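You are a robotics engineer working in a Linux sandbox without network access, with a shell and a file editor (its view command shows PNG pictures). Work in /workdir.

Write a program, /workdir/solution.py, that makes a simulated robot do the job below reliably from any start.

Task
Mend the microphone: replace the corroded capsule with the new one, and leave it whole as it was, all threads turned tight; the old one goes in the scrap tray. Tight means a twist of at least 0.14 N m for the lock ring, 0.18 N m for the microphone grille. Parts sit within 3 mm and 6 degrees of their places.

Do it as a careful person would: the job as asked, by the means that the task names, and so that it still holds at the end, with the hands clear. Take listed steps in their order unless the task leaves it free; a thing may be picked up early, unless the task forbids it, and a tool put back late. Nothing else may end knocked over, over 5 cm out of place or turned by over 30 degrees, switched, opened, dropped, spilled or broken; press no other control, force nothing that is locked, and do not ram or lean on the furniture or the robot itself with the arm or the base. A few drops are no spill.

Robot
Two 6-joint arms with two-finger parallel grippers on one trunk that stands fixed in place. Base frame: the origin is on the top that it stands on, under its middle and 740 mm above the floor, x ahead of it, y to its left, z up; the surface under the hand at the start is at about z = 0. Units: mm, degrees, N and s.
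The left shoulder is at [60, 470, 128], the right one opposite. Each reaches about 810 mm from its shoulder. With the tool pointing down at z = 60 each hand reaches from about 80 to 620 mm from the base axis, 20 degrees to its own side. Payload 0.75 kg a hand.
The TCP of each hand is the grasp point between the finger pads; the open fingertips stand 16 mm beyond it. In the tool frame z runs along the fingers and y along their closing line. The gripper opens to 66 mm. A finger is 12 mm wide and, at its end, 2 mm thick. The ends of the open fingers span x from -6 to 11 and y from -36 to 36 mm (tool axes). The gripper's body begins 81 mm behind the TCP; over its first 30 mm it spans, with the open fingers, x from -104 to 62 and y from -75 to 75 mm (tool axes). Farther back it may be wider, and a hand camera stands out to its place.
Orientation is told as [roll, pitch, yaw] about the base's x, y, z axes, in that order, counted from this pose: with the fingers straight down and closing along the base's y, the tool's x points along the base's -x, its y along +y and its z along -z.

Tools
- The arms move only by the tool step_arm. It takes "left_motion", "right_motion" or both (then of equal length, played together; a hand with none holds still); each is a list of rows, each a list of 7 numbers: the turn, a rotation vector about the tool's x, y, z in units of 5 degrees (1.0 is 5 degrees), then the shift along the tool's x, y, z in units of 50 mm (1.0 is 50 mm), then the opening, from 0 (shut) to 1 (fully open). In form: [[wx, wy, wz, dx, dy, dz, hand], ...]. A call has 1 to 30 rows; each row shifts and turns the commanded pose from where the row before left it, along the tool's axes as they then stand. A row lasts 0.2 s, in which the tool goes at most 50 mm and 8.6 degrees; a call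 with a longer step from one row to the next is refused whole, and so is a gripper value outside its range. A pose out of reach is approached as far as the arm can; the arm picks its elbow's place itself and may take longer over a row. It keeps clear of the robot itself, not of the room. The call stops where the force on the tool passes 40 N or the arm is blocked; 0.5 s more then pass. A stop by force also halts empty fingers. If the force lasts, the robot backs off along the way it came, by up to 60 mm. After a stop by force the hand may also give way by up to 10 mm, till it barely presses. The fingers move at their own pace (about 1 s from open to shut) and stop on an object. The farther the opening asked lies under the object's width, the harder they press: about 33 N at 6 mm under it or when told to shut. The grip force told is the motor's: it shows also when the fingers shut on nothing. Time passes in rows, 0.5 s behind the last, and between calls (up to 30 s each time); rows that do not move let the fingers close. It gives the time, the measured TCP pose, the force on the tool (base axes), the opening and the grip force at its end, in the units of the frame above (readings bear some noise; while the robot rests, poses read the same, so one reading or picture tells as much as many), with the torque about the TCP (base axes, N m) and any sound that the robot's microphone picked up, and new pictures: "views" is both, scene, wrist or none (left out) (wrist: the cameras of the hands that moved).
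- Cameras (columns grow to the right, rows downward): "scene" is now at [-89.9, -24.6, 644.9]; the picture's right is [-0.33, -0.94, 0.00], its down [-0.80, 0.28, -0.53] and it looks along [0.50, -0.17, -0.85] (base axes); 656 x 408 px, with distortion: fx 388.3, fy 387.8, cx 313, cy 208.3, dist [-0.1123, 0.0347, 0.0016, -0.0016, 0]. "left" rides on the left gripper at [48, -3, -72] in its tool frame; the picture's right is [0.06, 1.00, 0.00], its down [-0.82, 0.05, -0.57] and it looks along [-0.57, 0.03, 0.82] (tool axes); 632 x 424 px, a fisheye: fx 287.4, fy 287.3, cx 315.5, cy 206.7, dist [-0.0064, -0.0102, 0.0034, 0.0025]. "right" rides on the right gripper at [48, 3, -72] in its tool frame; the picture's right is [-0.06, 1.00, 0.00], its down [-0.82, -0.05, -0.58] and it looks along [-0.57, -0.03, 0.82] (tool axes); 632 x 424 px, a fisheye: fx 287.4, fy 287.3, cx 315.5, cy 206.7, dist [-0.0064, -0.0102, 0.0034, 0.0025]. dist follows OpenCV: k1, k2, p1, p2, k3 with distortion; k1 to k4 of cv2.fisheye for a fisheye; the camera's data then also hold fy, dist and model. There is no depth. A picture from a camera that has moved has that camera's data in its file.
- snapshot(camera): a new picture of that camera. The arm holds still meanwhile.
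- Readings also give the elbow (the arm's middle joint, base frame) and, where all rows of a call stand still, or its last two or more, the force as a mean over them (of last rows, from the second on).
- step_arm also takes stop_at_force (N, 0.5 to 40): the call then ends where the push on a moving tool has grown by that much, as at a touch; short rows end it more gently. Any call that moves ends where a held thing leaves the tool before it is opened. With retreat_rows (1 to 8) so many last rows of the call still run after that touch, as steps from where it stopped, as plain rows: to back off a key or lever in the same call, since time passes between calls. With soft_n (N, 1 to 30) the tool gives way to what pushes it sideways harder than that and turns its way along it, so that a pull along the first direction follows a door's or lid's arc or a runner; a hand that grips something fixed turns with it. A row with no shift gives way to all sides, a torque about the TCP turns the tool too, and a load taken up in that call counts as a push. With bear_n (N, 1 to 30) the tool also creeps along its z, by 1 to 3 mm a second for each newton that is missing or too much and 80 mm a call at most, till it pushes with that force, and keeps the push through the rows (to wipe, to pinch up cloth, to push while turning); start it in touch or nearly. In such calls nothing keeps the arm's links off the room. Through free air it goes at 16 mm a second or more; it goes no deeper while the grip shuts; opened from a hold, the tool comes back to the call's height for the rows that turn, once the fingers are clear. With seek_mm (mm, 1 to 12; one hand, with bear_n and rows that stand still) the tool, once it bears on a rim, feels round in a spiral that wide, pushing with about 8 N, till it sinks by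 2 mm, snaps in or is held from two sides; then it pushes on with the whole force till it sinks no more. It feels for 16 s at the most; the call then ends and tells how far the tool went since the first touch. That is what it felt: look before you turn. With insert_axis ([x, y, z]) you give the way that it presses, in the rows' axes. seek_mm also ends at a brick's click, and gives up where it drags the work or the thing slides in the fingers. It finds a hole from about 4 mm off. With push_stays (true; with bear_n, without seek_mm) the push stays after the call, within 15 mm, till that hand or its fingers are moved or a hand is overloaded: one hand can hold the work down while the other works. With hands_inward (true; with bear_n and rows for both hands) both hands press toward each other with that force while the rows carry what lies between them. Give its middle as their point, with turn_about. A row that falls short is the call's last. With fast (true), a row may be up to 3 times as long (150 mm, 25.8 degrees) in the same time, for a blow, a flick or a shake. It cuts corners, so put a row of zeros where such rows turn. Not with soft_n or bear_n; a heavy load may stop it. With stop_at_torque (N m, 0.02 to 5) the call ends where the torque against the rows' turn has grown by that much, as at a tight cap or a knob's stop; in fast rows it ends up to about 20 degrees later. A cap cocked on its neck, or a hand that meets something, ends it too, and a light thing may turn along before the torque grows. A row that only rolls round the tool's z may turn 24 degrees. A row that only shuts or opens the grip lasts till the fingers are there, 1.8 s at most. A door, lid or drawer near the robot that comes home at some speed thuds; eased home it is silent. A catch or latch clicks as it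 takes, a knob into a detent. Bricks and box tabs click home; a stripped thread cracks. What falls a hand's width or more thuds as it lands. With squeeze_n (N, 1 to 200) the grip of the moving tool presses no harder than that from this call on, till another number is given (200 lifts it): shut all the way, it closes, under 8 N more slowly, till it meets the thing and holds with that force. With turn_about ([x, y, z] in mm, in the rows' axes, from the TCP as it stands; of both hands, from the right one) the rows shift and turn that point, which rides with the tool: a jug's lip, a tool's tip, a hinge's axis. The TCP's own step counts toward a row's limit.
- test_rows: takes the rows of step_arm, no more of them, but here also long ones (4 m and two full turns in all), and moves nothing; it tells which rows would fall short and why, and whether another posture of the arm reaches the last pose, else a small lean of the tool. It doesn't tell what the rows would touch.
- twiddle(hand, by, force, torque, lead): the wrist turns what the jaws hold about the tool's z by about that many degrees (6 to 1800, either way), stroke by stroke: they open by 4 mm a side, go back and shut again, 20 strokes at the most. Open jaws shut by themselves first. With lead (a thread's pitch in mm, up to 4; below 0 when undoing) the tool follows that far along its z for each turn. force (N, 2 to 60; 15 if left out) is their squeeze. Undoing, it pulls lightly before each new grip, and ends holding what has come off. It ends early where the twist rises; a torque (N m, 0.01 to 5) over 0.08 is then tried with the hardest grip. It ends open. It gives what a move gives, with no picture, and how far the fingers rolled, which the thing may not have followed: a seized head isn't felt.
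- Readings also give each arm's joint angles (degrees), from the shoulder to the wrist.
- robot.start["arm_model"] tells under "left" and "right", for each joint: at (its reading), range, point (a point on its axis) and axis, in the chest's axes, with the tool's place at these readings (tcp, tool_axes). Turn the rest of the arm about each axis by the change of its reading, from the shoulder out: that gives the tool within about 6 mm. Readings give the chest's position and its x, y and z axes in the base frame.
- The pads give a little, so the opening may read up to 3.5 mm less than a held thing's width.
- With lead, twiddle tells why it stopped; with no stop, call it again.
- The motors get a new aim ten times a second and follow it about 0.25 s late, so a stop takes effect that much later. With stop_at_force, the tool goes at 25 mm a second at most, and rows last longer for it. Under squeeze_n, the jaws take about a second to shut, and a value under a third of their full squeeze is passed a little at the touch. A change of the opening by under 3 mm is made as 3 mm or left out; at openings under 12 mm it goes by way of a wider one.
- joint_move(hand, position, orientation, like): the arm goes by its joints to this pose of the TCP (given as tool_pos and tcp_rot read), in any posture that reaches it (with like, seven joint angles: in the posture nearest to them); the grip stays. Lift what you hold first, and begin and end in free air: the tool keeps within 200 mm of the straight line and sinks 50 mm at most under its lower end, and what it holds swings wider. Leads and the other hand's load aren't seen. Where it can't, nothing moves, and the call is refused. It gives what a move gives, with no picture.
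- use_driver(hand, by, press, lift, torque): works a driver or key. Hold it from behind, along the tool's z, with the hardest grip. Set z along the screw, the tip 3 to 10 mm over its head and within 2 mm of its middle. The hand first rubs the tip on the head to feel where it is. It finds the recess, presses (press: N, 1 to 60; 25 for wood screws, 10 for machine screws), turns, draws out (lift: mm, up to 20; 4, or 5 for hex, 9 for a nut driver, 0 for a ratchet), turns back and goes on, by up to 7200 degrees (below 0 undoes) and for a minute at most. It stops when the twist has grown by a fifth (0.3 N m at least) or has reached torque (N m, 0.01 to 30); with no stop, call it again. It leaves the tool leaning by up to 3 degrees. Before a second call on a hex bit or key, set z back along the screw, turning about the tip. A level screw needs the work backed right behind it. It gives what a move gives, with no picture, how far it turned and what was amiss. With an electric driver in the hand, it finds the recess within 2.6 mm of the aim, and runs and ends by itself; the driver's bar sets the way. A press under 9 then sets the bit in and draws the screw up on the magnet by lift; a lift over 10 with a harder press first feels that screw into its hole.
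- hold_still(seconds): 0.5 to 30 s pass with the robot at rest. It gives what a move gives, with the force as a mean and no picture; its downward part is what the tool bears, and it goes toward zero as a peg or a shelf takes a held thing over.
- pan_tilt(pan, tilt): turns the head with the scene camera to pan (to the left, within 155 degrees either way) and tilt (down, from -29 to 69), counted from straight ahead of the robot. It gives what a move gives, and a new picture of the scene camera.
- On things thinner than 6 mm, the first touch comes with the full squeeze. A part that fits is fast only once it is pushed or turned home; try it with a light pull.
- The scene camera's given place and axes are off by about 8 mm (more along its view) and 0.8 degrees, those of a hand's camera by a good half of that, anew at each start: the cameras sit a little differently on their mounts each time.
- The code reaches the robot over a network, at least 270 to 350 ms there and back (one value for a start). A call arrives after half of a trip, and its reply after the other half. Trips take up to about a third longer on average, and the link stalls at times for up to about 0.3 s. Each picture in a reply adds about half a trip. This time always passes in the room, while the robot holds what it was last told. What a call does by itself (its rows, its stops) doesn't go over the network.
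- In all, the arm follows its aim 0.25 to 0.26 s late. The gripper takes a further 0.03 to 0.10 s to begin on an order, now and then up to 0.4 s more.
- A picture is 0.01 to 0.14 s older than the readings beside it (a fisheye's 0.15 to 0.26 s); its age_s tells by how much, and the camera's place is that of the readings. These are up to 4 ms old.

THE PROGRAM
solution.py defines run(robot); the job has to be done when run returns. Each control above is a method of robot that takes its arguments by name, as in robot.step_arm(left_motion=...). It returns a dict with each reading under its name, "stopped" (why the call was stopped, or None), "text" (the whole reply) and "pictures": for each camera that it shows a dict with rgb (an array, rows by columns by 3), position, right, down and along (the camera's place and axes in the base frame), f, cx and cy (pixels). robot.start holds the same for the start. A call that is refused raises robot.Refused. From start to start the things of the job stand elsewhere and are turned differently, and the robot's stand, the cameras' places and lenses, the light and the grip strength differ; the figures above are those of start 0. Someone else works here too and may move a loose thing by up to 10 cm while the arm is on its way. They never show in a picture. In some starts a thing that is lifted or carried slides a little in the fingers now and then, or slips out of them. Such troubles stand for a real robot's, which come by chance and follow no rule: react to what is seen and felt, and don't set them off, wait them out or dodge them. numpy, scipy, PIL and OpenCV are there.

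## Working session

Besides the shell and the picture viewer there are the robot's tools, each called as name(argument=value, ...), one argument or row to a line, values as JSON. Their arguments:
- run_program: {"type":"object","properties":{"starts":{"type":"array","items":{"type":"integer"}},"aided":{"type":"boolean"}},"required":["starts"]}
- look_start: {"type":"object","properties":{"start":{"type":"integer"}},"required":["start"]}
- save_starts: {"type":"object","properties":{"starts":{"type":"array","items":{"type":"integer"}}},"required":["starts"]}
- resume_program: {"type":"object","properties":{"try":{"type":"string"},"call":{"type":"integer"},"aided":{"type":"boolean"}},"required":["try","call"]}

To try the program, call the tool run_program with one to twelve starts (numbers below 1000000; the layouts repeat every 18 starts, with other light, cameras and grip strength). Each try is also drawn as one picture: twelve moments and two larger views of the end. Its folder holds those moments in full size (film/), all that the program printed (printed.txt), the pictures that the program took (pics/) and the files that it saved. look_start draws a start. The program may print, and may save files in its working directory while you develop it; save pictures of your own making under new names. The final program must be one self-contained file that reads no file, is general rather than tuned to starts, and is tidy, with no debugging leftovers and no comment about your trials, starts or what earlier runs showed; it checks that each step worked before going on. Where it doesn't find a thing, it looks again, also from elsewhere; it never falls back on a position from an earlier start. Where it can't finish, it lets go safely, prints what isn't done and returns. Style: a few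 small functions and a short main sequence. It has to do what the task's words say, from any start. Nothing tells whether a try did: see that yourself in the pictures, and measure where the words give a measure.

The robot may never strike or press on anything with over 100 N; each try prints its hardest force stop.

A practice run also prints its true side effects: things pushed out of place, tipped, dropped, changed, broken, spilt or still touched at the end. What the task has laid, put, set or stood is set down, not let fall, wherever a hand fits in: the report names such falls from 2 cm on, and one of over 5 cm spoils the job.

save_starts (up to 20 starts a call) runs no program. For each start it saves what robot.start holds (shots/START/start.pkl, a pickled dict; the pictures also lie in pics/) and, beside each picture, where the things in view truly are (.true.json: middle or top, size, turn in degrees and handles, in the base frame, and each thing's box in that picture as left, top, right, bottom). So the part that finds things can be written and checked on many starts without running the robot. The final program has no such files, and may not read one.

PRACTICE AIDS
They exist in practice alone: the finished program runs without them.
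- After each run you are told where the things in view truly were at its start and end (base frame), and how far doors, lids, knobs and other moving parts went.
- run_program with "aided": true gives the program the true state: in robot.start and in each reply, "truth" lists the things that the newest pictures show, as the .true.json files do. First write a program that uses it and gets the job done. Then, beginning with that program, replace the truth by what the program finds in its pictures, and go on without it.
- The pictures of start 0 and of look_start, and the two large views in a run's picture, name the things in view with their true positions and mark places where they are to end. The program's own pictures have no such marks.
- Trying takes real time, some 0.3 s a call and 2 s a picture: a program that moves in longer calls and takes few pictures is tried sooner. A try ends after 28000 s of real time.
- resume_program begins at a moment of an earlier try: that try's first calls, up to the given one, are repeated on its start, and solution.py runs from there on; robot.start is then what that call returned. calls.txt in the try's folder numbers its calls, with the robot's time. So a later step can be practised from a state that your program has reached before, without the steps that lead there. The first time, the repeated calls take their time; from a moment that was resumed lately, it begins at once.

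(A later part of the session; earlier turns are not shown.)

```bash
cd /workdir && cat src/head.txt src/a_geometry.py src/b_arms.py src/c_calibration.py
```

```text
"""Replace a microphone's corroded capsule.

The hand cameras are first calibrated on the bench's wood grain. Grille, foam sock and lock ring come off and are
parked, the old capsule goes to the scrap tray, and the new capsule and the parked parts go on in reverse order.
Each step is checked by sight or by feel; after a setback the part is looked for and the step is tried again.
"""
from contextlib import suppress
from dataclasses import dataclass
from itertools import product
from typing import NamedTuple

import cv2
import numpy as np
from scipy.optimize import least_squares
from scipy.spatial import cKDTree
from scipy.spatial.transform import Rotation

UP = np.array([0.0, 0.0, 1.0])
JOINTS = [0, 1, 3, 4, 5, 6]
FINGERTIPS = np.array([[8.7, -32.6, 15.8], [8.7, 33.4, 15.8]])
SAFE, HOVER = 205.0, 66.0
LIGHT, MEDIUM = 6, 10
PLAY = np.array([0.08, 0.55, 0.42, 0.12, 0.2, 0.1])


# ---------------------------------------------------------------- geometry

def turn(vector):
    return Rotation.from_rotvec(vector, degrees=True).as_matrix()


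def turn_of(matrix):
    return Rotation.from_matrix(matrix).as_rotvec(degrees=True)


def unit(v):
    return v / np.linalg.norm(v, axis=-1, keepdims=True)


def wrapped(angle):
    return (angle + 180) % 360 - 180


def apart(a, b):
    """Distance as seen from above."""
    return np.linalg.norm((a - b)[..., :2], axis=-1)


def level(p, z):
    return np.array([p[0], p[1], z], float)


def pointing(yaw, lean=0.0, sway=0.0):
    """Tool axes: fingers down, camera facing yaw, then leant ahead and swayed sideways."""
    return turn(UP * yaw) @ np.diag([-1.0, 1.0, -1.0]) @ turn([0, -lean, 0]) @ turn([sway, 0, 0])


def blur(image, sigma):
    return cv2.GaussianBlur(image, (0, 0), sigma)


class View:
    """A picture with its lens and the camera's place."""

    def __init__(self, picture):
        self.lens = picture
        self.rgb = np.asarray(picture["rgb"])
        self.place = np.array(picture["position"], float)
        self.axes = Rotation.from_matrix(np.array([picture[k] for k in ("right", "down", "along")]).T).as_matrix()
        self.focal = np.array([picture["f"], picture.get("fy", picture["f"])])
        self.centre = np.array([picture["cx"], picture["cy"]])
        self.dist = np.array(picture.get("dist", np.zeros(5)), float)
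        self.fisheye = picture.get("model") == "fisheye"

    def pixels(self, points):
        """Where points of the base frame show; far outside the picture if they don't."""
        x, y, z = np.moveaxis((points - self.place) @ self.axes, -1, 0)
        k, r = self.dist, np.hypot(x, y) + 1e-9
        t = np.arctan2(r, z)
        if self.fisheye:
            s = t * np.polyval([*k[3::-1], 1], t * t) / r
            uv = np.stack([x * s, y * s], -1)
        else:
            x, y = x / np.maximum(z, 1), y / np.maximum(z, 1)
            q = x * x + y * y
            s = np.polyval([k[4], k[1], k[0], 1], q)
            uv = np.stack([x * s + 2 * k[2] * x * y + k[3] * (q + 2 * x * x),
                           y * s + 2 * k[3] * x * y + k[2] * (q + 2 * y * y)], -1)
        return np.where((t < 1.08)[..., None], uv * self.focal + self.centre, -1e3)

    def rays(self, pixels):
        d = (np.atleast_2d(pixels) - self.centre) / self.focal
        if self.fisheye:
            r = t = np.linalg.norm(d, axis=1) + 1e-9
            for _ in range(6):
                t = r / np.polyval([*self.dist[3::-1], 1], t * t)
            local = np.c_[d * (np.sin(t) / r)[:, None], np.cos(t)]
        else:
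            d = cv2.undistortPoints(d[:, None], np.eye(3), self.dist)[:, 0]
            local = unit(np.c_[d, np.ones(len(d))])
        return local @ self.axes.T

    def on_level(self, pixels, z):
        rays = self.rays(pixels)
        return self.place + rays * ((z - self.place[2]) / rays[:, 2])[:, None]

    def in_hand(self, points):
        return self.tool[0] + points @ self.tool[1].T

    def sample(self, image, points):
        uv = self.pixels(points).astype(np.float32)
        return cv2.remap(image, uv[..., 0], uv[..., 1], cv2.INTER_LINEAR)


def level_grid(x0, x1, y0, y1, z, step=1.0):
    x, y = np.meshgrid(np.arange(x0, x1, step), np.arange(y0, y1, step), indexing="ij")
    return np.dstack([x, y, np.full(x.shape, float(z))])


# ---------------------------------------------------------------- arms

class Setback(Exception):
    """A step went wrong; it may be tried again after a new look."""


class Arm:
    """One arm. Poses are true ones: the readings corrected by what calibrate() finds."""

    def __init__(self, link, side):
        self.link, self.side, self.sign = link, side, 1 if side == "left" else -1
        start = link.reading
        model = start["arm_model"][side]
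        chest = np.array(start["chest position"])
        self.at = np.array(model["at"])[JOINTS]
        self.limits = np.array(model["range"])[JOINTS]
        self.points = np.array(model["point"])[JOINTS] + chest
        self.hinges = unit(np.array(model["axis"])[JOINTS])
        self.home = np.array(model["tcp"]) + chest, Rotation.from_matrix(np.array(model["tool_axes"]).T).as_matrix()
        self.offsets = np.zeros(6)
        view, (p, axes) = View(start["pictures"][side]), self.read_pose()
        self.mount = axes.T @ (view.place - p), axes.T @ view.axes
        self.aim = p, axes
        self.sag = self.lag = np.zeros(6)
        self.opening = 1.0

    def read(self, name):
        return np.array(self.link.reading[f"{self.side}_{name}"])

    def read_pose(self):
        return self.read("tool_pos"), Rotation.from_euler("xyz", self.read("tcp_rot"), degrees=True).as_matrix() @ pointing(0)

    def forward(self, q, with_slopes=False):
        axes, shift, points, hinges = np.eye(3), np.zeros(3), [], []
        for point, hinge, step in zip(self.points, self.hinges, turn(self.hinges * (q - self.at)[:, None])):
            points.append(axes @ point + shift)
            hinges.append(axes @ hinge)
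            shift, axes = shift + axes @ (point - step @ point), axes @ step
        p, axes = axes @ self.home[0] + shift, axes @ self.home[1]
        if with_slopes:
            return p, axes, np.c_[np.radians(np.cross(hinges, p - np.array(points))), hinges].T
        return p, axes

    def inverse(self, p, axes, q):
        """Joint angles near q for a pose, or None if it is out of reach."""
        for _ in range(60):
            at, facing, slopes = self.forward(q, True)
            miss = np.r_[p - at, turn_of(axes @ facing.T)]
            if abs(miss).max() < 0.01:
                return q
            step = np.linalg.solve(slopes.T @ slopes + 1e-4 * np.eye(6), slopes.T @ miss)
            q = q + step * min(1, 15 / abs(step).max())
        return None

    def joints(self):
        rough = self.read("joint angles")[JOINTS]
        fine = self.inverse(*self.read_pose(), rough)
        return rough if fine is None else fine

    def pose(self):
        return self.forward(self.joints() + self.offsets)

    def place_camera(self, view):
        p, axes = self.forward(view.joints + self.offsets)
        view.place, view.axes = p + axes @ self.mount[0], axes @ self.mount[1]
        view.tool = p, axes
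        return view

    def view(self, reply):
        view = View(reply["pictures"][self.side])
        view.arm, view.joints = self, self.joints()
        return self.place_camera(view)

    def look(self):
        return self.view(self.play([[0.0] * 6 + [self.opening]], views="wrist"))

    def play(self, rows, **options):
        for first in range(0, len(rows), 30):
            reply = self.link.call("step_arm", **{self.side + "_motion": rows[first:first + 30]}, **options)
            if reply["stopped"]:
                self.aim = self.read_pose()
                break
        self.opening = rows[-1][6]
        return reply

    def solve(self, p, axes, bend=22):
        """Joint angles for a pose, within the joints' ranges and with the elbow up and bent, or None."""
        bearing = self.bearing(p)
        twist = wrapped(np.degrees(np.arctan2(-axes[0, 1], axes[1, 1])) - bearing)
        q = self.inverse(p, axes, np.array([-self.sign * bearing, 10, 65, 0, 105, self.sign * twist]))
        if q is not None:
            q = wrapped(q - self.offsets)
            if (q > self.limits[:, 0] + [6, 6, bend, 6, 120, 3]).all() and (q < self.limits[:, 1] - 3).all():
                return q
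        return None

    def bearing(self, p):
        """The direction from the shoulder to a point, as a yaw."""
        return np.degrees(np.arctan2(*(p - self.points[0])[1::-1]))

    def twist(self):
        """How far the hand is turned from the middle of its roll, anticlockwise from above."""
        return self.sign * self.joints()[5]

    def down(self, p, twist=None):
        return pointing(self.bearing(p) + (self.twist() if twist is None else twist) + self.sign * self.offsets[5])

    def rows_to(self, goal, pace=40.0):
        """Rows that take the commanded pose along a straight line to the pose of some joint angles."""
        (start, facing), end = self.aim, self.forward(goal)[0]
        now = self.joints()
        count = int(max(np.linalg.norm(end - start) / pace, 1))
        while True:
            lead = turn_of(facing @ self.forward(now)[1].T)
            way = [turn(lead * (1 - t)) @ self.forward(now + t * (goal - now))[1] for t in np.linspace(0, 1, count + 1)]
            turns = np.array([turn_of(a.T @ b) for a, b in zip(way, way[1:])])
            excess = max(np.linalg.norm(turns, axis=1).max() / 8, np.linalg.norm(end - start) / count / pace)
            if excess <= 1:
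                break
            count = int(count * excess) + 1
        self.aim = end, way[-1]
        return [[*(step / 5).tolist(), *(axes.T @ (end - start) / count / 50).tolist(), self.opening] for step, axes in zip(turns, way)]

    def move(self, p, axes, pace=40.0, goal=None):
        """One straight move that allows for the joints' friction and sag; gives how far it fell short."""
        now = self.joints()
        if goal is None:
            goal = self.inverse(p, axes, now + self.offsets)
            if goal is None:
                raise Setback("a place is out of reach")
            goal = goal - self.offsets
        if self.play(self.rows_to(goal + self.sag + PLAY * np.clip((goal - now) / 0.15, -1, 1), pace))["stopped"]:
            raise Setback("a move was stopped: " + self.link.reading["stopped"])
        self.lag = goal - self.joints()
        return self.pose()[0] - p

    def learn_sag(self):
        self.sag = np.clip(self.sag + 0.7 * self.lag, -3, 3)

    def settle(self, p, axes, within=0.7, tries=6):
        """Close in on a pose, in free air."""
        for _ in range(tries):
            at, facing = self.pose()
            if apart(at, p) < within and abs(at[2] - p[2]) < within + 1.5 and np.linalg.norm(turn_of(facing @ axes.T)) < within + 0.2:
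                return
            self.move(p, axes, 25.0)
            self.learn_sag()

    def descend(self, p, axes, step=12.0):
        """Go straight down in short steps; False as soon as something holds the hand up."""
        top = self.pose()[0][2]
        for z in np.linspace(top, p[2], int(abs(top - p[2]) / step) + 2)[1:]:
            short = self.move(level(p, z), axes, 8.0)[2]
            if short > 8 or short > 2.5 and self.read("wrist_force")[2] > 9:
                return False
            self.learn_sag()
        return True

    def rise(self, z, step=200.0):
        p, axes = self.pose()
        if p[2] < z - 3:
            for height in np.linspace(p[2], z, int((z - p[2]) / step) + 2)[1:]:
                self.move(level(p, height), axes, min(step, 25.0))
                self.learn_sag()

    def travel(self, p, axes):
        """Go to a pose by way of a height that clears everything."""
        over = level(p, max(p[2], SAFE))
        goal = self.solve(over, axes)
        if goal is None:
            raise Setback("a place is out of reach")
        if apart(self.pose()[0], p) > 25 or abs(goal - self.joints()).max() > 30:
            self.rise(SAFE)
            self.move(over, axes, goal=goal)
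            self.learn_sag()
        if np.linalg.norm(self.pose()[0] - p) > 6:
            self.move(p, axes, 25.0)
            self.learn_sag()

    def roll(self, angle, rise=0.0, step=22.0, **options):
        """Turn the hand anticlockwise, as seen from above, about its own axis."""
        count = int(abs(angle) / step) + 1
        p, axes = self.aim
        self.aim = p - axes[:, 2] * rise, axes @ turn([0, 0, -angle])
        return self.play([[0.0, 0.0, -angle / count / 5, 0.0, 0.0, -rise / count / 50, self.opening]] * count, **options)

    def grip(self, width, **options):
        self.play([[0.0] * 6 + [float(np.clip(width / 66, 0, 1))]], **options)
        return self.width()

    def width(self):
        return float(self.read("width"))


class Link:
    """The robot, with its newest readings kept."""

    def __init__(self, robot):
        self.robot, self.reading = robot, robot.start

    def call(self, name, **arguments):
        reply = getattr(self.robot, name)(**arguments)
        if "left_tool_pos" in reply:
            self.reading = reply
        return reply


# ---------------------------------------------------------------- calibration on the bench's grain

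def tints(view):
    """Log red over green, log green over blue and log brightness of each pixel."""
    logs = np.log(blur(view.rgb.astype(np.float32), 0.8) + 4)
    return np.dstack([logs[..., 0] - logs[..., 1], logs[..., 1] - logs[..., 2], logs.mean(2)])


def wood_tint(tint):
    a, b, light = np.moveaxis(tint, -1, 0)
    return np.median(tint[(a > 0.05) & (a < 0.5) & (b > 0.25) & (b < 0.95) & (light > 3.7)], axis=0)


def grain_marks(view):
    """Marks in the wood's grain as seen from above: places, descriptors and directions."""
    tint = tints(view)
    off = tint - wood_tint(tint)
    wood = ((abs(off[..., 0]) < 0.09) & (abs(off[..., 1]) < 0.16) & (off[..., 2] > -0.7)).astype(np.uint8)
    wood = cv2.erode(cv2.morphologyEx(wood, cv2.MORPH_OPEN, np.ones((7, 7))), np.ones((5, 5)))
    grid = level_grid(-60, 450, -380, 380, 0)
    light, mask = cv2.split(view.sample(np.dstack([np.log(view.rgb.sum(2) + 10.0), wood]).astype(np.float32), grid))
    mask = ((mask > 0.99) & (unit(view.place - grid)[..., 2] > 0.4)).astype(np.float32)

    def mean(image, sigma):
        return blur(image * mask, sigma) / (blur(mask, sigma) + 1e-6)

    grain = (mean(light, 1) - mean(light, 4)) * mask
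    grain = np.clip(128 + 45 * grain / (np.sqrt(mean(grain ** 2, 12)) + 1e-3), 15, 240).astype(np.uint8)
    finder = cv2.SIFT_create(2500, contrastThreshold=0.02, edgeThreshold=20)
    marks, looks = finder.detectAndCompute(grain, cv2.erode(mask.astype(np.uint8), np.ones((7, 7))))
    places = np.array([[m.pt[1], m.pt[0], 0] for m in marks]).reshape(-1, 3) + grid[0, 0]
    return places, looks, np.array([m.angle for m in marks])


def shared_marks(first, second):
    """Places of the marks that two views have in common."""
    (a, a_looks, a_angles), (b, b_looks, b_angles) = first, second
    none = np.zeros((0, 3)), np.zeros((0, 3))
    if min(len(a), len(b)) < 50:
        return none
    gap = (a_looks ** 2).sum(1)[:, None] + (b_looks ** 2).sum(1) - 2 * a_looks @ b_looks.T
    near = cKDTree(a).sparse_distance_matrix(cKDTree(b), 65, output_type="ndarray")
    near = near[abs((a_angles[near["i"]] - b_angles[near["j"]] + 180) % 360 - 180) < 30]
    cost = np.full(gap.shape, 1e9, np.float32)
    cost[near["i"], near["j"]] = gap[near["i"], near["j"]]
    best, two = cost.argmin(1), np.partition(cost, 1, axis=1)
    clear = (two[:, 0] < 0.64 * two[:, 1]) & (two[:, 1] < 1e9)
    a, b = a[clear], b[best[clear]]
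    if len(a) < 25:
        return none
    agree = cv2.findHomography(a[:, :2].copy(), b[:, :2].copy(), cv2.RANSAC, 2.0, maxIters=4000)[1].ravel() > 0
    return (a[agree], b[agree]) if agree.sum() >= 20 else none


def fingertip_corners(views):
    """Pixels of the two open fingertips' near corners, which stay put while all else changes."""
    light = np.percentile([v.rgb.max(2) for v in views], 70, axis=0).astype(np.float32)
    light = cv2.resize(light, None, fx=4, fy=4, interpolation=cv2.INTER_CUBIC)
    corners = []
    for side, guess in zip((-1, 1), views[0].pixels(views[0].in_hand(FINGERTIPS))):
        left, top = np.maximum(4 * (guess - 75), 0).astype(int)
        patch = light[top:top + 600, left:left + 600]
        dark = patch < np.mean(np.percentile(patch, [3, 55]))
        outline = max(cv2.findContours(dark.astype(np.uint8), cv2.RETR_EXTERNAL, cv2.CHAIN_APPROX_NONE)[0], key=cv2.contourArea)
        outline = (outline[:, 0] + [left, top] + 0.5) / 4 - 0.5
        tip = outline[np.argmin(outline @ [0.6 * side, 1])]
        reach, inner = np.linalg.norm(outline - tip, axis=1), (outline - tip) @ [side, -0.6] < 0
        lines = [cv2.fitLine(outline[part].astype(np.float32), cv2.DIST_HUBER, 0, 0.01, 0.01).ravel()
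                 for part in (inner & (reach > 3) & (reach < 17), ~inner & (reach > 6) & (reach < 35))]
        along = np.linalg.solve(np.c_[lines[0][:2], -lines[1][:2]], lines[1][2:] - lines[0][2:])[0]
        corners.append(lines[0][2:] + along * lines[0][:2])
    return np.array(corners)


def calibrate(arms, views):
    """Find each arm's joint offsets and camera mount from how the grain lines up between views."""
    marks = [grain_marks(v) for v in views]
    pairs = []
    for i in range(len(views)):
        for j in range(i):
            a, b = shared_marks(marks[i], marks[j])
            keep = np.linspace(0, len(a) - 1, min(len(a), 50)).astype(int)
            pairs += [(i, j, *(unit(x - views[n].place) @ views[n].axes for n, x in ((i, a[k]), (j, b[k])))) for k in keep]
    first, second, first_rays, second_rays = map(np.array, zip(*pairs))
    own = [[v for v in views if v.arm is arm] for arm in arms]
    tips = [(vs[0], fingertip_corners(vs)) for vs in own]
    mounts = [arm.mount for arm in arms]
    spread = np.tile([1.0, 0.5, 0.5, 2.5, 1.0, 2.5, 4, 4, 4, 0.4, 0.4, 0.4], len(arms))

    def apply(x):
        for arm, (place, axes), part in zip(arms, mounts, x.reshape(-1, 12)):
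            arm.offsets, arm.mount = part[:6], (place + part[6:9], turn(part[9:]) @ axes)
        for view in views:
            view.arm.place_camera(view)

    def misses(x):
        apply(x)
        places, axes = np.array([v.place for v in views]), np.array([v.axes for v in views])
        sights = [(places[n], np.einsum("kij,kj->ki", axes[n], rays)) for n, rays in ((first, first_rays), (second, second_rays))]
        out = []
        for (eye, ray), (other_eye, other_ray) in (sights, sights[::-1]):
            out.append(unit(eye - ray * (eye[:, 2] / ray[:, 2])[:, None] - other_eye) - other_ray)
        return np.r_[200 * np.ravel(out), np.ravel([v.pixels(v.in_hand(FINGERTIPS)) - seen for v, seen in tips]), x / spread]

    x = np.zeros(len(spread))
    for scale in (3.0, 0.5):
        x = least_squares(misses, x, loss="cauchy", f_scale=scale, x_scale=spread, max_nfev=25).x
    apply(x)
    dbg('calibration', np.median(abs(misses(x)[:-len(x)])), len(pairs))  # dbg
```

```bash
cd /workdir && cat src/d_vision.py
```

```text
# ---------------------------------------------------------------- finding things

WOOD, MAT, GREY, BRASS, ORANGE, RED, DARK, UNSEEN = range(8)
TINTS = np.array([(0, 0), (-0.41, -0.17), (-0.19, -0.33), (0.02, 0.7), (0.37, 0.26), (0.62, -0.27)], np.float32)
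BENCH = level_grid(-80, 420, -460, 460, 0, 4.0)
BODY = [(np.zeros(3), 40, 900)] + [(np.array([60.0, y, 0]), *size) for y in (-470, 470) for size in ((135, 55), (75, 230))]
FOOT = [([(62, 2), (62, 10)], GREY)]


def colours(view):
    """Each pixel's colour class, judged against the bench's wood."""
    if not hasattr(view, "classes"):
        off = tints(view) - view.arm.wood
        view.classes = np.argmin([((off[..., :2] - tint) ** 2).sum(2) for tint in TINTS], axis=0).astype(np.uint8)
        view.classes[(view.classes == GREY) & (off[..., 2] < -0.9) | (view.classes < GREY) & (off[..., 2] < -1.45)] = DARK
    return view.classes


def colours_at(view, points):
    uv = view.pixels(points).astype(np.float32)
    return cv2.remap(colours(view), uv[..., 0], uv[..., 1], cv2.INTER_NEAREST, borderValue=UNSEEN)


def share(views, colour, z):
    """For each cell of the bench at a height, the share of the views that show a colour there."""
    seen = np.array([colours_at(view, BENCH + UP * z) for view in views])
    return ((seen == colour).sum(0) / ((seen < DARK).sum(0) + 0.1 * len(views))).astype(np.float32)


def disc_mean(image, radius):
    size = 2 * round(radius / 4) + 1
    disc = cv2.getStructuringElement(cv2.MORPH_ELLIPSE, (size, size)).astype(np.float32)
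    return cv2.filter2D(image, -1, disc / disc.sum())


def blobs(views, colour, radius, z, count=1):
    """The places where a patch of a colour and size stands out most, with how well it does."""
    image = share(views, colour, z)
    score = 2 * disc_mean(image, radius) - disc_mean(image, 1.4 * radius + 4) - disc_mean(image, 2 * radius + 4)
    score[np.min([apart(BENCH, at) - size for at, size, _ in BODY], axis=0) < radius] = -9
    score[BENCH[..., 0] > BENCH[-1, 0, 0] - radius / 2] = -9
    found = []
    for _ in range(count):
        cell = np.unravel_index(score.argmax(), score.shape)
        found.append((BENCH[cell].copy(), score[cell]))
        score[apart(BENCH, BENCH[cell]) < 2 * radius] = -9
    return found


def frame_of(axis):
    side = unit(np.cross(axis, UP if abs(axis[2]) < 0.7 else [1.0, 0, 0]))
    return np.c_[side, np.cross(axis, side), axis]


def circle(radius, z, count):
    angles = np.linspace(0, 2 * np.pi, count, endpoint=False)
    return np.c_[radius * np.cos(angles), radius * np.sin(angles), np.full(count, z)]


def skin_of(profile):
    """Patches of a round thing's surface: their places, normals as long as their areas, and colours."""
    places, normals, paints = [], [], []
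    for (r0, z0, _), (r1, z1, colour) in zip([(0, 0, None)] + profile, profile):
        count = int(np.hypot(r1 - r0, z1 - z0) / 4) + 1 if colour is not None else 0
        for t in (np.arange(count) + 0.5) / count:
            radius = r0 + t * (r1 - r0)
            places.append(circle(radius, z0 + t * (z1 - z0), 20))
            normals.append(circle(z1 - z0, r0 - r1, 20) * radius / count)
            paints += [colour] * 20
    return np.vstack(places), np.vstack(normals), np.array(paints)


def likeness(views, skin, feet, axis):
    """How well the colours in the views agree with a thing at each of some places, 1 at best."""
    places, normals, paints = skin
    axes, total, area = frame_of(axis), 0.0, 0.0
    for view in views:
        weight = normals @ axes.T @ unit(view.place - feet[0])
        front = weight > 0
        seen = colours_at(view, feet[:, None] + places[front] @ axes.T)
        agree = np.where(seen == paints[front], 1.0, np.where(seen < DARK, -0.3, 0.0))
        total, area = total + agree @ weight[front], area + np.linalg.norm(normals, axis=1).sum() / 4
    return total / area


def best(entries):
    return max(entries, key=lambda entry: entry[0])


def best_pose(views, part, poses, reach, step):
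    """Of some (middle, axis) poses, each shifted about on a grid, the one where a part stands out most."""
    shifts, tried = level_grid(-reach, reach + 0.1, -reach, reach + 0.1, 0, step).reshape(-1, 3), []
    aura = [(r + 3, z + 3 * np.sign(z - part.height / 2)) for r, z, _ in part.profile]
    for middle, axis in poses:
        feet, axes = middle + shifts - axis * part.height / 2, frame_of(axis)
        around = [colours_at(view, feet[:, None] + outline(view, aura, middle - axis * part.height / 2, axes)[0][::3] @ axes.T) for view in views]
        score = likeness(views, part.skin, feet, axis) - (np.hstack(around) == part.colour).mean(1)
        tried.append((score.max(), middle + shifts[score.argmax()], axis))
    return best(tried)


def measure(views, part, middle, axis, reach):
    """Place a part in a known attitude by its colours, then by its edges: how well both agree, foot and axis."""
    headings = (0,) if round(axis[2]) else (0, -10, 10)
    score, middle, axis = best_pose(views, part, [(middle, turn(UP * angle) @ axis) for angle in headings], reach, reach / 9)
    ways = np.eye(6)[[0, 1] + [2] * (len(views) > 1) + [5] * (len(headings) > 1)]
    quality, foot, axis = fit_round(views, part.marks(axis), middle - axis * part.height / 2, axis, ways, (6, 5, 3, 2))
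    return score + quality, foot, axis


def rest_pose(views, part, near, floors):
    """How a part rests near a place, on one of some floors: standing, on its head, or lying either way round."""
    found = []
    for axes, rise in (([UP], part.height / 2), ([-UP], part.height / 2), (circle(1, 0, 12), part.radius - 1)):
        _, middle, axis = best_pose(views, part, [(level(near, floor + rise), axis) for axis in axes for floor in floors], 24, 3)
        found += [measure(views, part, middle, turn(UP * angle) @ axis, 6) for angle in ((0,) if axis[2] else (0, 90, 180, 270))]
    dbg('   rest', part.name, ' '.join(f'{s:.2f}' for s, *_ in found))  # dbg
    return best(found)


def outline(view, shape, foot, axes):
    """A round thing's outline: points in the thing's own axes, their pixels and outward normals."""
    skin = np.vstack([circle(r, z, 90) for r, z, *_ in shape])
    pixels = view.pixels(foot + skin @ axes.T)
    ring = cv2.convexHull(pixels.astype(np.float32), returnPoints=False).ravel()
    ring = np.r_[ring, ring[0]]
    way = np.r_[0, np.cumsum(np.linalg.norm(np.diff(pixels[ring], axis=0), axis=1))]
    stations = np.linspace(0, way[-1], 120, endpoint=False)
    points = np.array([np.interp(stations, way, skin[ring, k]) for k in range(3)]).T
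    pixels = view.pixels(foot + points @ axes.T)
    ahead = np.roll(pixels, -1, 0) - np.roll(pixels, 1, 0) + 1e-9
    return points, pixels, unit(ahead[:, ::-1] * [1, -1])


def hide(view, colour, shape, foot, axis=UP):
    """Rule out a colour where it belongs to a known thing."""
    pixels = view.pixels(foot + np.vstack([circle(r + 3, z, 40) for r, z, *_ in shape]) @ frame_of(axis).T)
    pixels, mask = pixels[pixels[:, 0] > -999].astype(np.int32), np.zeros_like(colours(view))
    if len(pixels):
        view.classes[(cv2.fillConvexPoly(mask, cv2.convexHull(pixels), 1) > 0) & (view.classes == colour)] = UNSEEN


def edge_offsets(view, colour, pixels, normals, reach):
    """How far along each normal the edge of a colour (or any edge) lies, and whether one shows there."""
    steps = np.arange(-reach - 3, reach + 3.1, 0.5)
    uv = (pixels[:, None] + steps[:, None] * normals[:, None]).astype(np.float32)
    rgb, inside = (cv2.remap(x.astype(np.float32), uv[..., 0], uv[..., 1], cv2.INTER_LINEAR)
                   for x in (view.rgb, np.isin(colours(view), [GREY, DARK] if colour == GREY else colour)))
    slope = np.linalg.norm(rgb[:, 8:-4] - rgb[:, 4:-8], axis=2)
    change = 1 if colour is None else np.clip(inside[:, :-12] - inside[:, 12:], 0, 1)
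    score = slope * change * ((uv > 0) & (uv < view.rgb.shape[1::-1])).all((1, 2))[:, None]
    best = score.argmax(1)
    weight = np.clip(slope - 0.6 * slope[np.arange(len(best)), best][:, None], 0, None)
    weight = weight * (abs(np.arange(slope.shape[1]) - best[:, None]) <= 3)
    return weight @ steps[6:-6] / (weight.sum(1) + 1e-9), score.max(1) > 12


def fit_round(views, marks, foot, axis=UP, ways=np.eye(6)[:2], reaches=(10, 5, 3, 2)):
    """Shift and tip a round thing in some ways till its marks, each a shape and a colour, meet the edges seen."""
    axes = frame_of(axis)

    def moved(x):
        step = x @ ways
        return foot + step[:3], turn(step[3:]) @ axes

    for reach in reaches:
        edges = []
        for view, (shape, colour) in product(views, marks):
            points, pixels, normals = outline(view, shape, foot, axes)
            offsets, found = edge_offsets(view, colour, pixels, normals, reach)
            edges.append((view, points[found], (pixels + normals * offsets[:, None])[found], normals[found]))

        def misses(x):
            at, facing = moved(x)
            gaps = [((view.pixels(at + points @ facing.T) - seen) * normals).sum(1) for view, points, seen, normals in edges]
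            return np.concatenate(gaps + [0.05 * x])

        fit = least_squares(misses, np.zeros(len(ways)), loss="cauchy", f_scale=reach / 4)
        foot, axes = moved(fit.x)
    return (abs(fit.fun[:-len(ways)]) < 1).sum() / (120 * len(edges)), foot, axes[:, 2]


@dataclass(eq=False)
class Part:
    """A round part: how it looks, how it is held, where it belongs and where it is."""
    name: str
    colour: int
    profile: list           # radius, height and colour, from its foot to its top
    edges: dict             # shapes and colours to measure it by: standing (1), lying (0), on its head (-1); else its outline
    alike: float            # least likeness and least share of edges at which it counts as seen
    crisp: float
    hold: float             # height of the TCP over its foot
    width: float            # what the jaws read on it
    squeeze: float
    seat: float             # height of its foot in the microphone
    leeway: float           # from this far above its seat it slides home by itself
    soft: bool = False
    pitch: float = 0.0
    twist: float = 0.0
    flat: int = 0           # angle between the flats round its side

    def __post_init__(self):
        self.skin, self.plain = skin_of(self.profile), 0.9 * (self.alike + self.crisp)
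        self.radius, self.height = max(r for r, *_ in self.profile), self.profile[-1][1]
        self.foot, self.axis, self.mounted, self.known = None, UP, True, False
        self.holder, self.grasp, self.misses = None, None, 0

    def marks(self, axis=UP):
        return self.edges.get(round(axis[2]), [(self.profile, self.colour)])

    def give(self):
        """How much less than its width the jaws may read on it."""
        return 9 if self.soft else 4.5

    def middle(self):
        return self.foot + self.axis * self.height / 2


def rims(*circles):
    return [([rim], None) for rim in circles]


def capsule(name, colour):
    profile = [(7, 0, DARK), (7, 11, DARK), (13, 11, colour), (13, 14, colour), (11, 36, colour), (9, 36.5, colour), (0, 36.5, GREY)]
    edges = {1: [([(9, 36.5)], GREY)], 0: [([(11, 11), (11, 36)], colour)], -1: rims((7, 0), (13, 11))}
    return Part(name, colour, profile, edges, alike=0.1, crisp=0.5, hold=37, width=20.8, squeeze=20, seat=109, leeway=8)


def make_parts():
    dome = [(22, 0, DARK)] + [(r, z, GREY) for r, z in [(25.5, 0), (26.3, 12), (26.3, 45), (24.4, 58), (20, 64), (9, 67), (0, 68)]]
    sock = [(r, z, ORANGE) for r, z in [(18.1, 0), (18.1, 21.5), (14.1, 29.5), (0, 29.5)]]
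    band = [(14, 0, None), (19, 0, GREY), (19, 15, GREY), (11.8, 15, GREY)]
    return (Part("grille", GREY, dome, {-1: rims((25.5, 0), (22, 0))},
                 alike=0.35, crisp=0.25, hold=34, width=49.7, squeeze=20, seat=100, leeway=15, pitch=1.5, twist=0.18, flat=30),
            Part("foam sock", ORANGE, sock, {-1: rims((11.5, 0))},
                 alike=0.5, crisp=0.5, hold=25, width=33, squeeze=1, seat=126, leeway=10, soft=True),
            Part("lock ring", GREY, band, {1: rims((18.7, 15), (11.8, 15)), -1: rims((18.7, 0), (13.8, 0))},
                 alike=0.75, crisp=0.5, hold=19, width=35.2, squeeze=25, seat=111.5, leeway=19, pitch=1.0, twist=0.14, flat=45),
            capsule("old capsule", ORANGE), capsule("new capsule", BRASS))
```

```bash
cd /workdir && cat src/e_bench.py
```

```text
# ---------------------------------------------------------------- what is where

SURVEY = [(200, 220, 280, -90, 0, 0), (250, 170, 230, -20, -15, 0), (280, 170, 240, -165, -10, 0),
          (300, 290, 140, -130, 0, 0), (130, 290, 130, -70, -10, 0), (170, 200, 250, -90, -35, 0),
          (200, 190, 230, -90, 0, 25), (220, 250, 220, -90, 20, -25), (220, 230, 260, -120, -15, -20)]
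REST = (230, 330, 260, -70, 0, 0)
MAT_TOP, HOLDER_FLOOR, TRAY_FLOOR, SOCKET_TOP = 8.5, 11.0, 4.0, 120.0


class Unfinished(Exception):
    """The job can't be brought to its end."""


class Bench:
    """The arms, and what they have seen of the things on the bench."""

    def __init__(self, robot):
        self.link = Link(robot)
        self.arms = [Arm(self.link, side) for side in ("left", "right")]
        self.parts = make_parts()
        self.mic = self.tray = None
        self.in_doubt = True

    def play_both(self, rows, **options):
        count = max(1, *map(len, rows))
        rows = [own + [[0.0] * 6 + [arm.opening]] * (count - len(own)) for arm, own in zip(self.arms, rows)]
        for first in range(0, count, 30):
            reply = self.link.call("step_arm", left_motion=rows[0][first:first + 30], right_motion=rows[1][first:first + 30], **options)
            if reply["stopped"]:
                for arm in self.arms:
                    arm.aim = arm.read_pose()
                break
        return reply

    def pose_both(self, x, y, z, yaw, lean, sway):
        goals = [arm.solve(np.array([x, y * arm.sign, z], float), pointing(yaw * arm.sign, lean, sway * arm.sign)) for arm in self.arms]
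        self.play_both([[] if goal is None else arm.rows_to(goal) for arm, goal in zip(self.arms, goals)])

    def survey(self, poses):
        """Pictures from both hands at some mirrored poses."""
        views = []
        for pose in poses:
            self.pose_both(*pose)
            reply = self.play_both([[], []], views="wrist")
            views += [arm.view(reply) for arm in self.arms]
        self.pose_both(*REST)
        return views

    def start(self):
        views = self.survey(SURVEY)
        calibrate(self.arms, views)
        for arm in self.arms:
            arm.wood = np.median([wood_tint(tints(view)) for view in views if view.arm is arm], axis=0)
        wood, mat = (4 * cv2.distanceTransform((share(views, colour, z) > 0.5).astype(np.uint8), cv2.DIST_L2, 5)
                     for colour, z in ((WOOD, 0), (MAT, MAT_TOP)))
        self.room, self.floor = np.maximum(wood, mat), np.where(mat > wood, MAT_TOP, 0.0)
        self.parts[-1].foot, self.parts[-1].mounted = blobs(views, BRASS, 12, 22)[0][0], False
        self.place_fixtures(views)
        if self.in_doubt:
            self.look_again([(x + 60, y - 20, z + 30, *angles) for x, y, z, *angles in SURVEY[:3]])
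        if self.mic is None or self.tray is None:
            raise Unfinished("the microphone or the scrap tray can't be found")

    def place_fixtures(self, views):
        (mic, mic_score), (tray, tray_score) = blobs(views, GREY, 62, 8)[0], blobs(views, RED, 58, 12)[0]
        dbg('fixtures', mic, mic_score, tray, tray_score)  # dbg
        self.mic = mic if mic_score > 0.5 else self.mic
        self.tray = tray if tray_score > 0.35 else self.tray
        self.in_doubt = mic_score <= 0.5 or tray_score <= 0.35

    def use(self, arm):
        """Send the other arm out of the way."""
        for other in self.arms:
            p = np.array([REST[0], REST[1] * other.sign, REST[2]], float)
            if other is not arm and np.linalg.norm(other.pose()[0] - p) > 30:
                other.travel(p, pointing(REST[3] * other.sign))

    def nearest_arms(self, p):
        return sorted(self.arms, key=lambda arm: apart(arm.points[0], p))

    def in_tray(self, p):
        return apart(p, self.tray) < 48

    def floors(self, p):
        """The heights that a thing near a place may rest on."""
        mat = float((self.floor[apart(BENCH, p) < 45] > 0).mean())
        return [TRAY_FLOOR] if self.in_tray(p) else [0] * (mat < 0.6) + [MAT_TOP, HOLDER_FLOOR] * (mat > 0.05)

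    def mic_top(self):
        return max([SOCKET_TOP] + [part.seat + part.height + 4 * part.pitch for part in self.parts if part.mounted])

    def obstacles(self, but):
        """Upright cylinders that a hand has to keep clear of: place, radius and top."""
        loose = [(part.middle(), max(part.radius, part.height / 2), part.middle()[2] + part.height / 2 + 5)
                 for part in self.parts if part is not but and not part.mounted]
        return loose + BODY + [(self.mic, 27, self.mic_top()), (self.mic, 55, 14), (self.tray, 65, 30)]

    def clearance(self, part, place, points):
        """The gap between the points of a hand that works on a part at some place and everything else."""
        return min(np.maximum(apart(points, at) - radius, points[:, 2] - top).min()
                   for at, radius, top in self.obstacles(part) if apart(at, place) > max(15, radius - 17))

    def free_spots(self, arms, part, near):
        """Bare, roomy places within the easy reach of some arms, those near to a point first."""
        cost = apart(BENCH, near) + 20 * np.clip(44 - self.room, 0, None) + np.clip(60 - self.room, 0, None)
        cost += 20 * np.clip(abs(BENCH[..., 0] - 195) - 105, 0, None)
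        for arm in arms:
            reach = apart(BENCH, arm.points[0])
            cost += 20 * abs(reach - np.clip(reach, 250, 490 if len(arms) == 1 else 570))
        for at, radius, top in self.obstacles(part):
            cost += 10 * np.clip(radius + (120 if top > 100 else 65) - apart(BENCH, at), 0, None)
        worst = cost.min() + 400
        while cost.min() < worst:
            cell = np.unravel_index(cost.argmin(), cost.shape)
            cost[apart(BENCH, BENCH[cell]) < 45] = np.inf
            yield level(BENCH[cell], self.floor[cell])

    def sight_mic(self, view, reaches=(6, 3, 2)):
        quality, foot, _ = fit_round([view], FOOT, self.mic, reaches=reaches)
        dbg('   mic', foot[:2], 'moved', (foot - self.mic)[:2], round(quality, 2))  # dbg
        if quality < 0.3:
            self.in_doubt = True
            raise Setback("the microphone isn't where it was")
        self.mic = foot

    def sight_mounted(self, view, part):
        """Check that a part is on the microphone; True if it is down on its seat."""
        self.sight_mic(view, (12, 6, 3, 2))
        part.foot, part.axis, part.mounted = level(self.mic, part.seat), UP, True
        ways = np.c_[[unit(np.cross(UP, part.foot - view.place)), UP], np.zeros((2, 3))]
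        for rise in (0, 8, 16):
            quality, foot, _ = fit_round([view], part.marks(), part.foot + UP * rise, ways=ways, reaches=(6, 3, 2))
            score = likeness([view], part.skin, foot[None], UP)[0]
            dbg('   mounted', part.name, rise, 'likeness', round(score, 2), 'edges', round(quality, 2), foot - part.foot)  # dbg
            true = quality > 0.8 * part.crisp and apart(foot, self.mic) < 3
            if score > part.alike and (true or part.soft):
                return true and foot[2] < part.seat + 4
        part.mounted = part.known = False
        raise Setback(f"the {part.name} isn't on the microphone")

    def sight_part(self, view, part):
        """Measure a loose part before or after a hand is on it, and check which way up it is."""
        self.hide_others([view], part)
        ways = [part.axis, -part.axis] if round(part.axis[2]) else [part.axis]
        score, foot, axis = best([measure([view], part, part.middle(), axis, 14) for axis in ways])
        dbg('   part', part.name, 'score', round(score, 2), foot, axis, 'moved', (foot - part.foot)[:2])  # dbg
        if score < part.plain or axis @ part.axis < 0:
            part.known = False
            raise Setback(f"the {part.name} isn't where it was")
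        part.foot, part.axis = foot, axis

    def hide_others(self, views, part):
        for view in views:
            for shape, foot in ((FOOT[0][0], self.mic), ([(22, 0), (22, SOCKET_TOP)], self.mic), ([(50, 0), (50, 40)], np.zeros(3))):
                hide(view, GREY, shape, foot)
            for other in self.parts:
                if other is not part:
                    hide(view, other.colour, other.profile, level(self.mic, other.seat) if other.mounted else other.foot, other.axis)

    def inspect(self, part, near):
        """Look at a place from three sides; True if the part rests there."""
        arm, views = self.nearest_arms(near)[0], []
        self.use(arm)
        for z in (125, SAFE):
            p = level(near, z)
            clear = [axes for axes in (arm.down(p, twist) for twist in range(-120, 121, 20))
                     if self.clearance(part, near, p + hand_points(66) @ axes.T) > 15 and arm.solve(level(p, SAFE), axes) is not None]
            if len(clear) > 4:
                break
        for axes in clear[::max((len(clear) - 1) // 2, 1)][:3]:
            arm.travel(p, axes)
            views.append(arm.look())
        if not views:
            return False
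        self.hide_others(views, part)
        score, foot, axis = rest_pose(views, part, near, self.floors(near))
        dbg('   inspect', part.name, near, '->', round(score, 2), foot, axis)  # dbg
        if score > part.plain:
            part.foot, part.axis, part.mounted, part.known = foot, axis, False, True
        return part.known

    def look_again(self, poses):
        """Lift the hands and survey the bench, where things may have been moved."""
        for arm in self.arms:
            arm.rise(SAFE)
        self.use(None)
        views = self.survey(poses)
        self.place_fixtures(views)
        return views

    def search(self, part):
        """Find a part anew, on the bench or on the microphone."""
        for poses, count in ((SURVEY[:3], 1), (SURVEY, 5)):
            views = self.look_again(poses)
            self.hide_others(views, part)
            for near, score in blobs(views, part.colour, part.radius, part.height / 2, count):
                dbg('   blob', near, score)  # dbg
                if score > 0.1 and self.inspect(part, near):
                    return
            arm = self.nearest_arms(self.mic)[0]
            self.use(arm)
            arm.travel(level(self.mic, part.seat + part.hold + HOVER), arm.down(self.mic, 0))
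            with suppress(Setback):
                return self.sight_mounted(arm.look(), part)
        raise Unfinished(f"the {part.name} can't be found")
```

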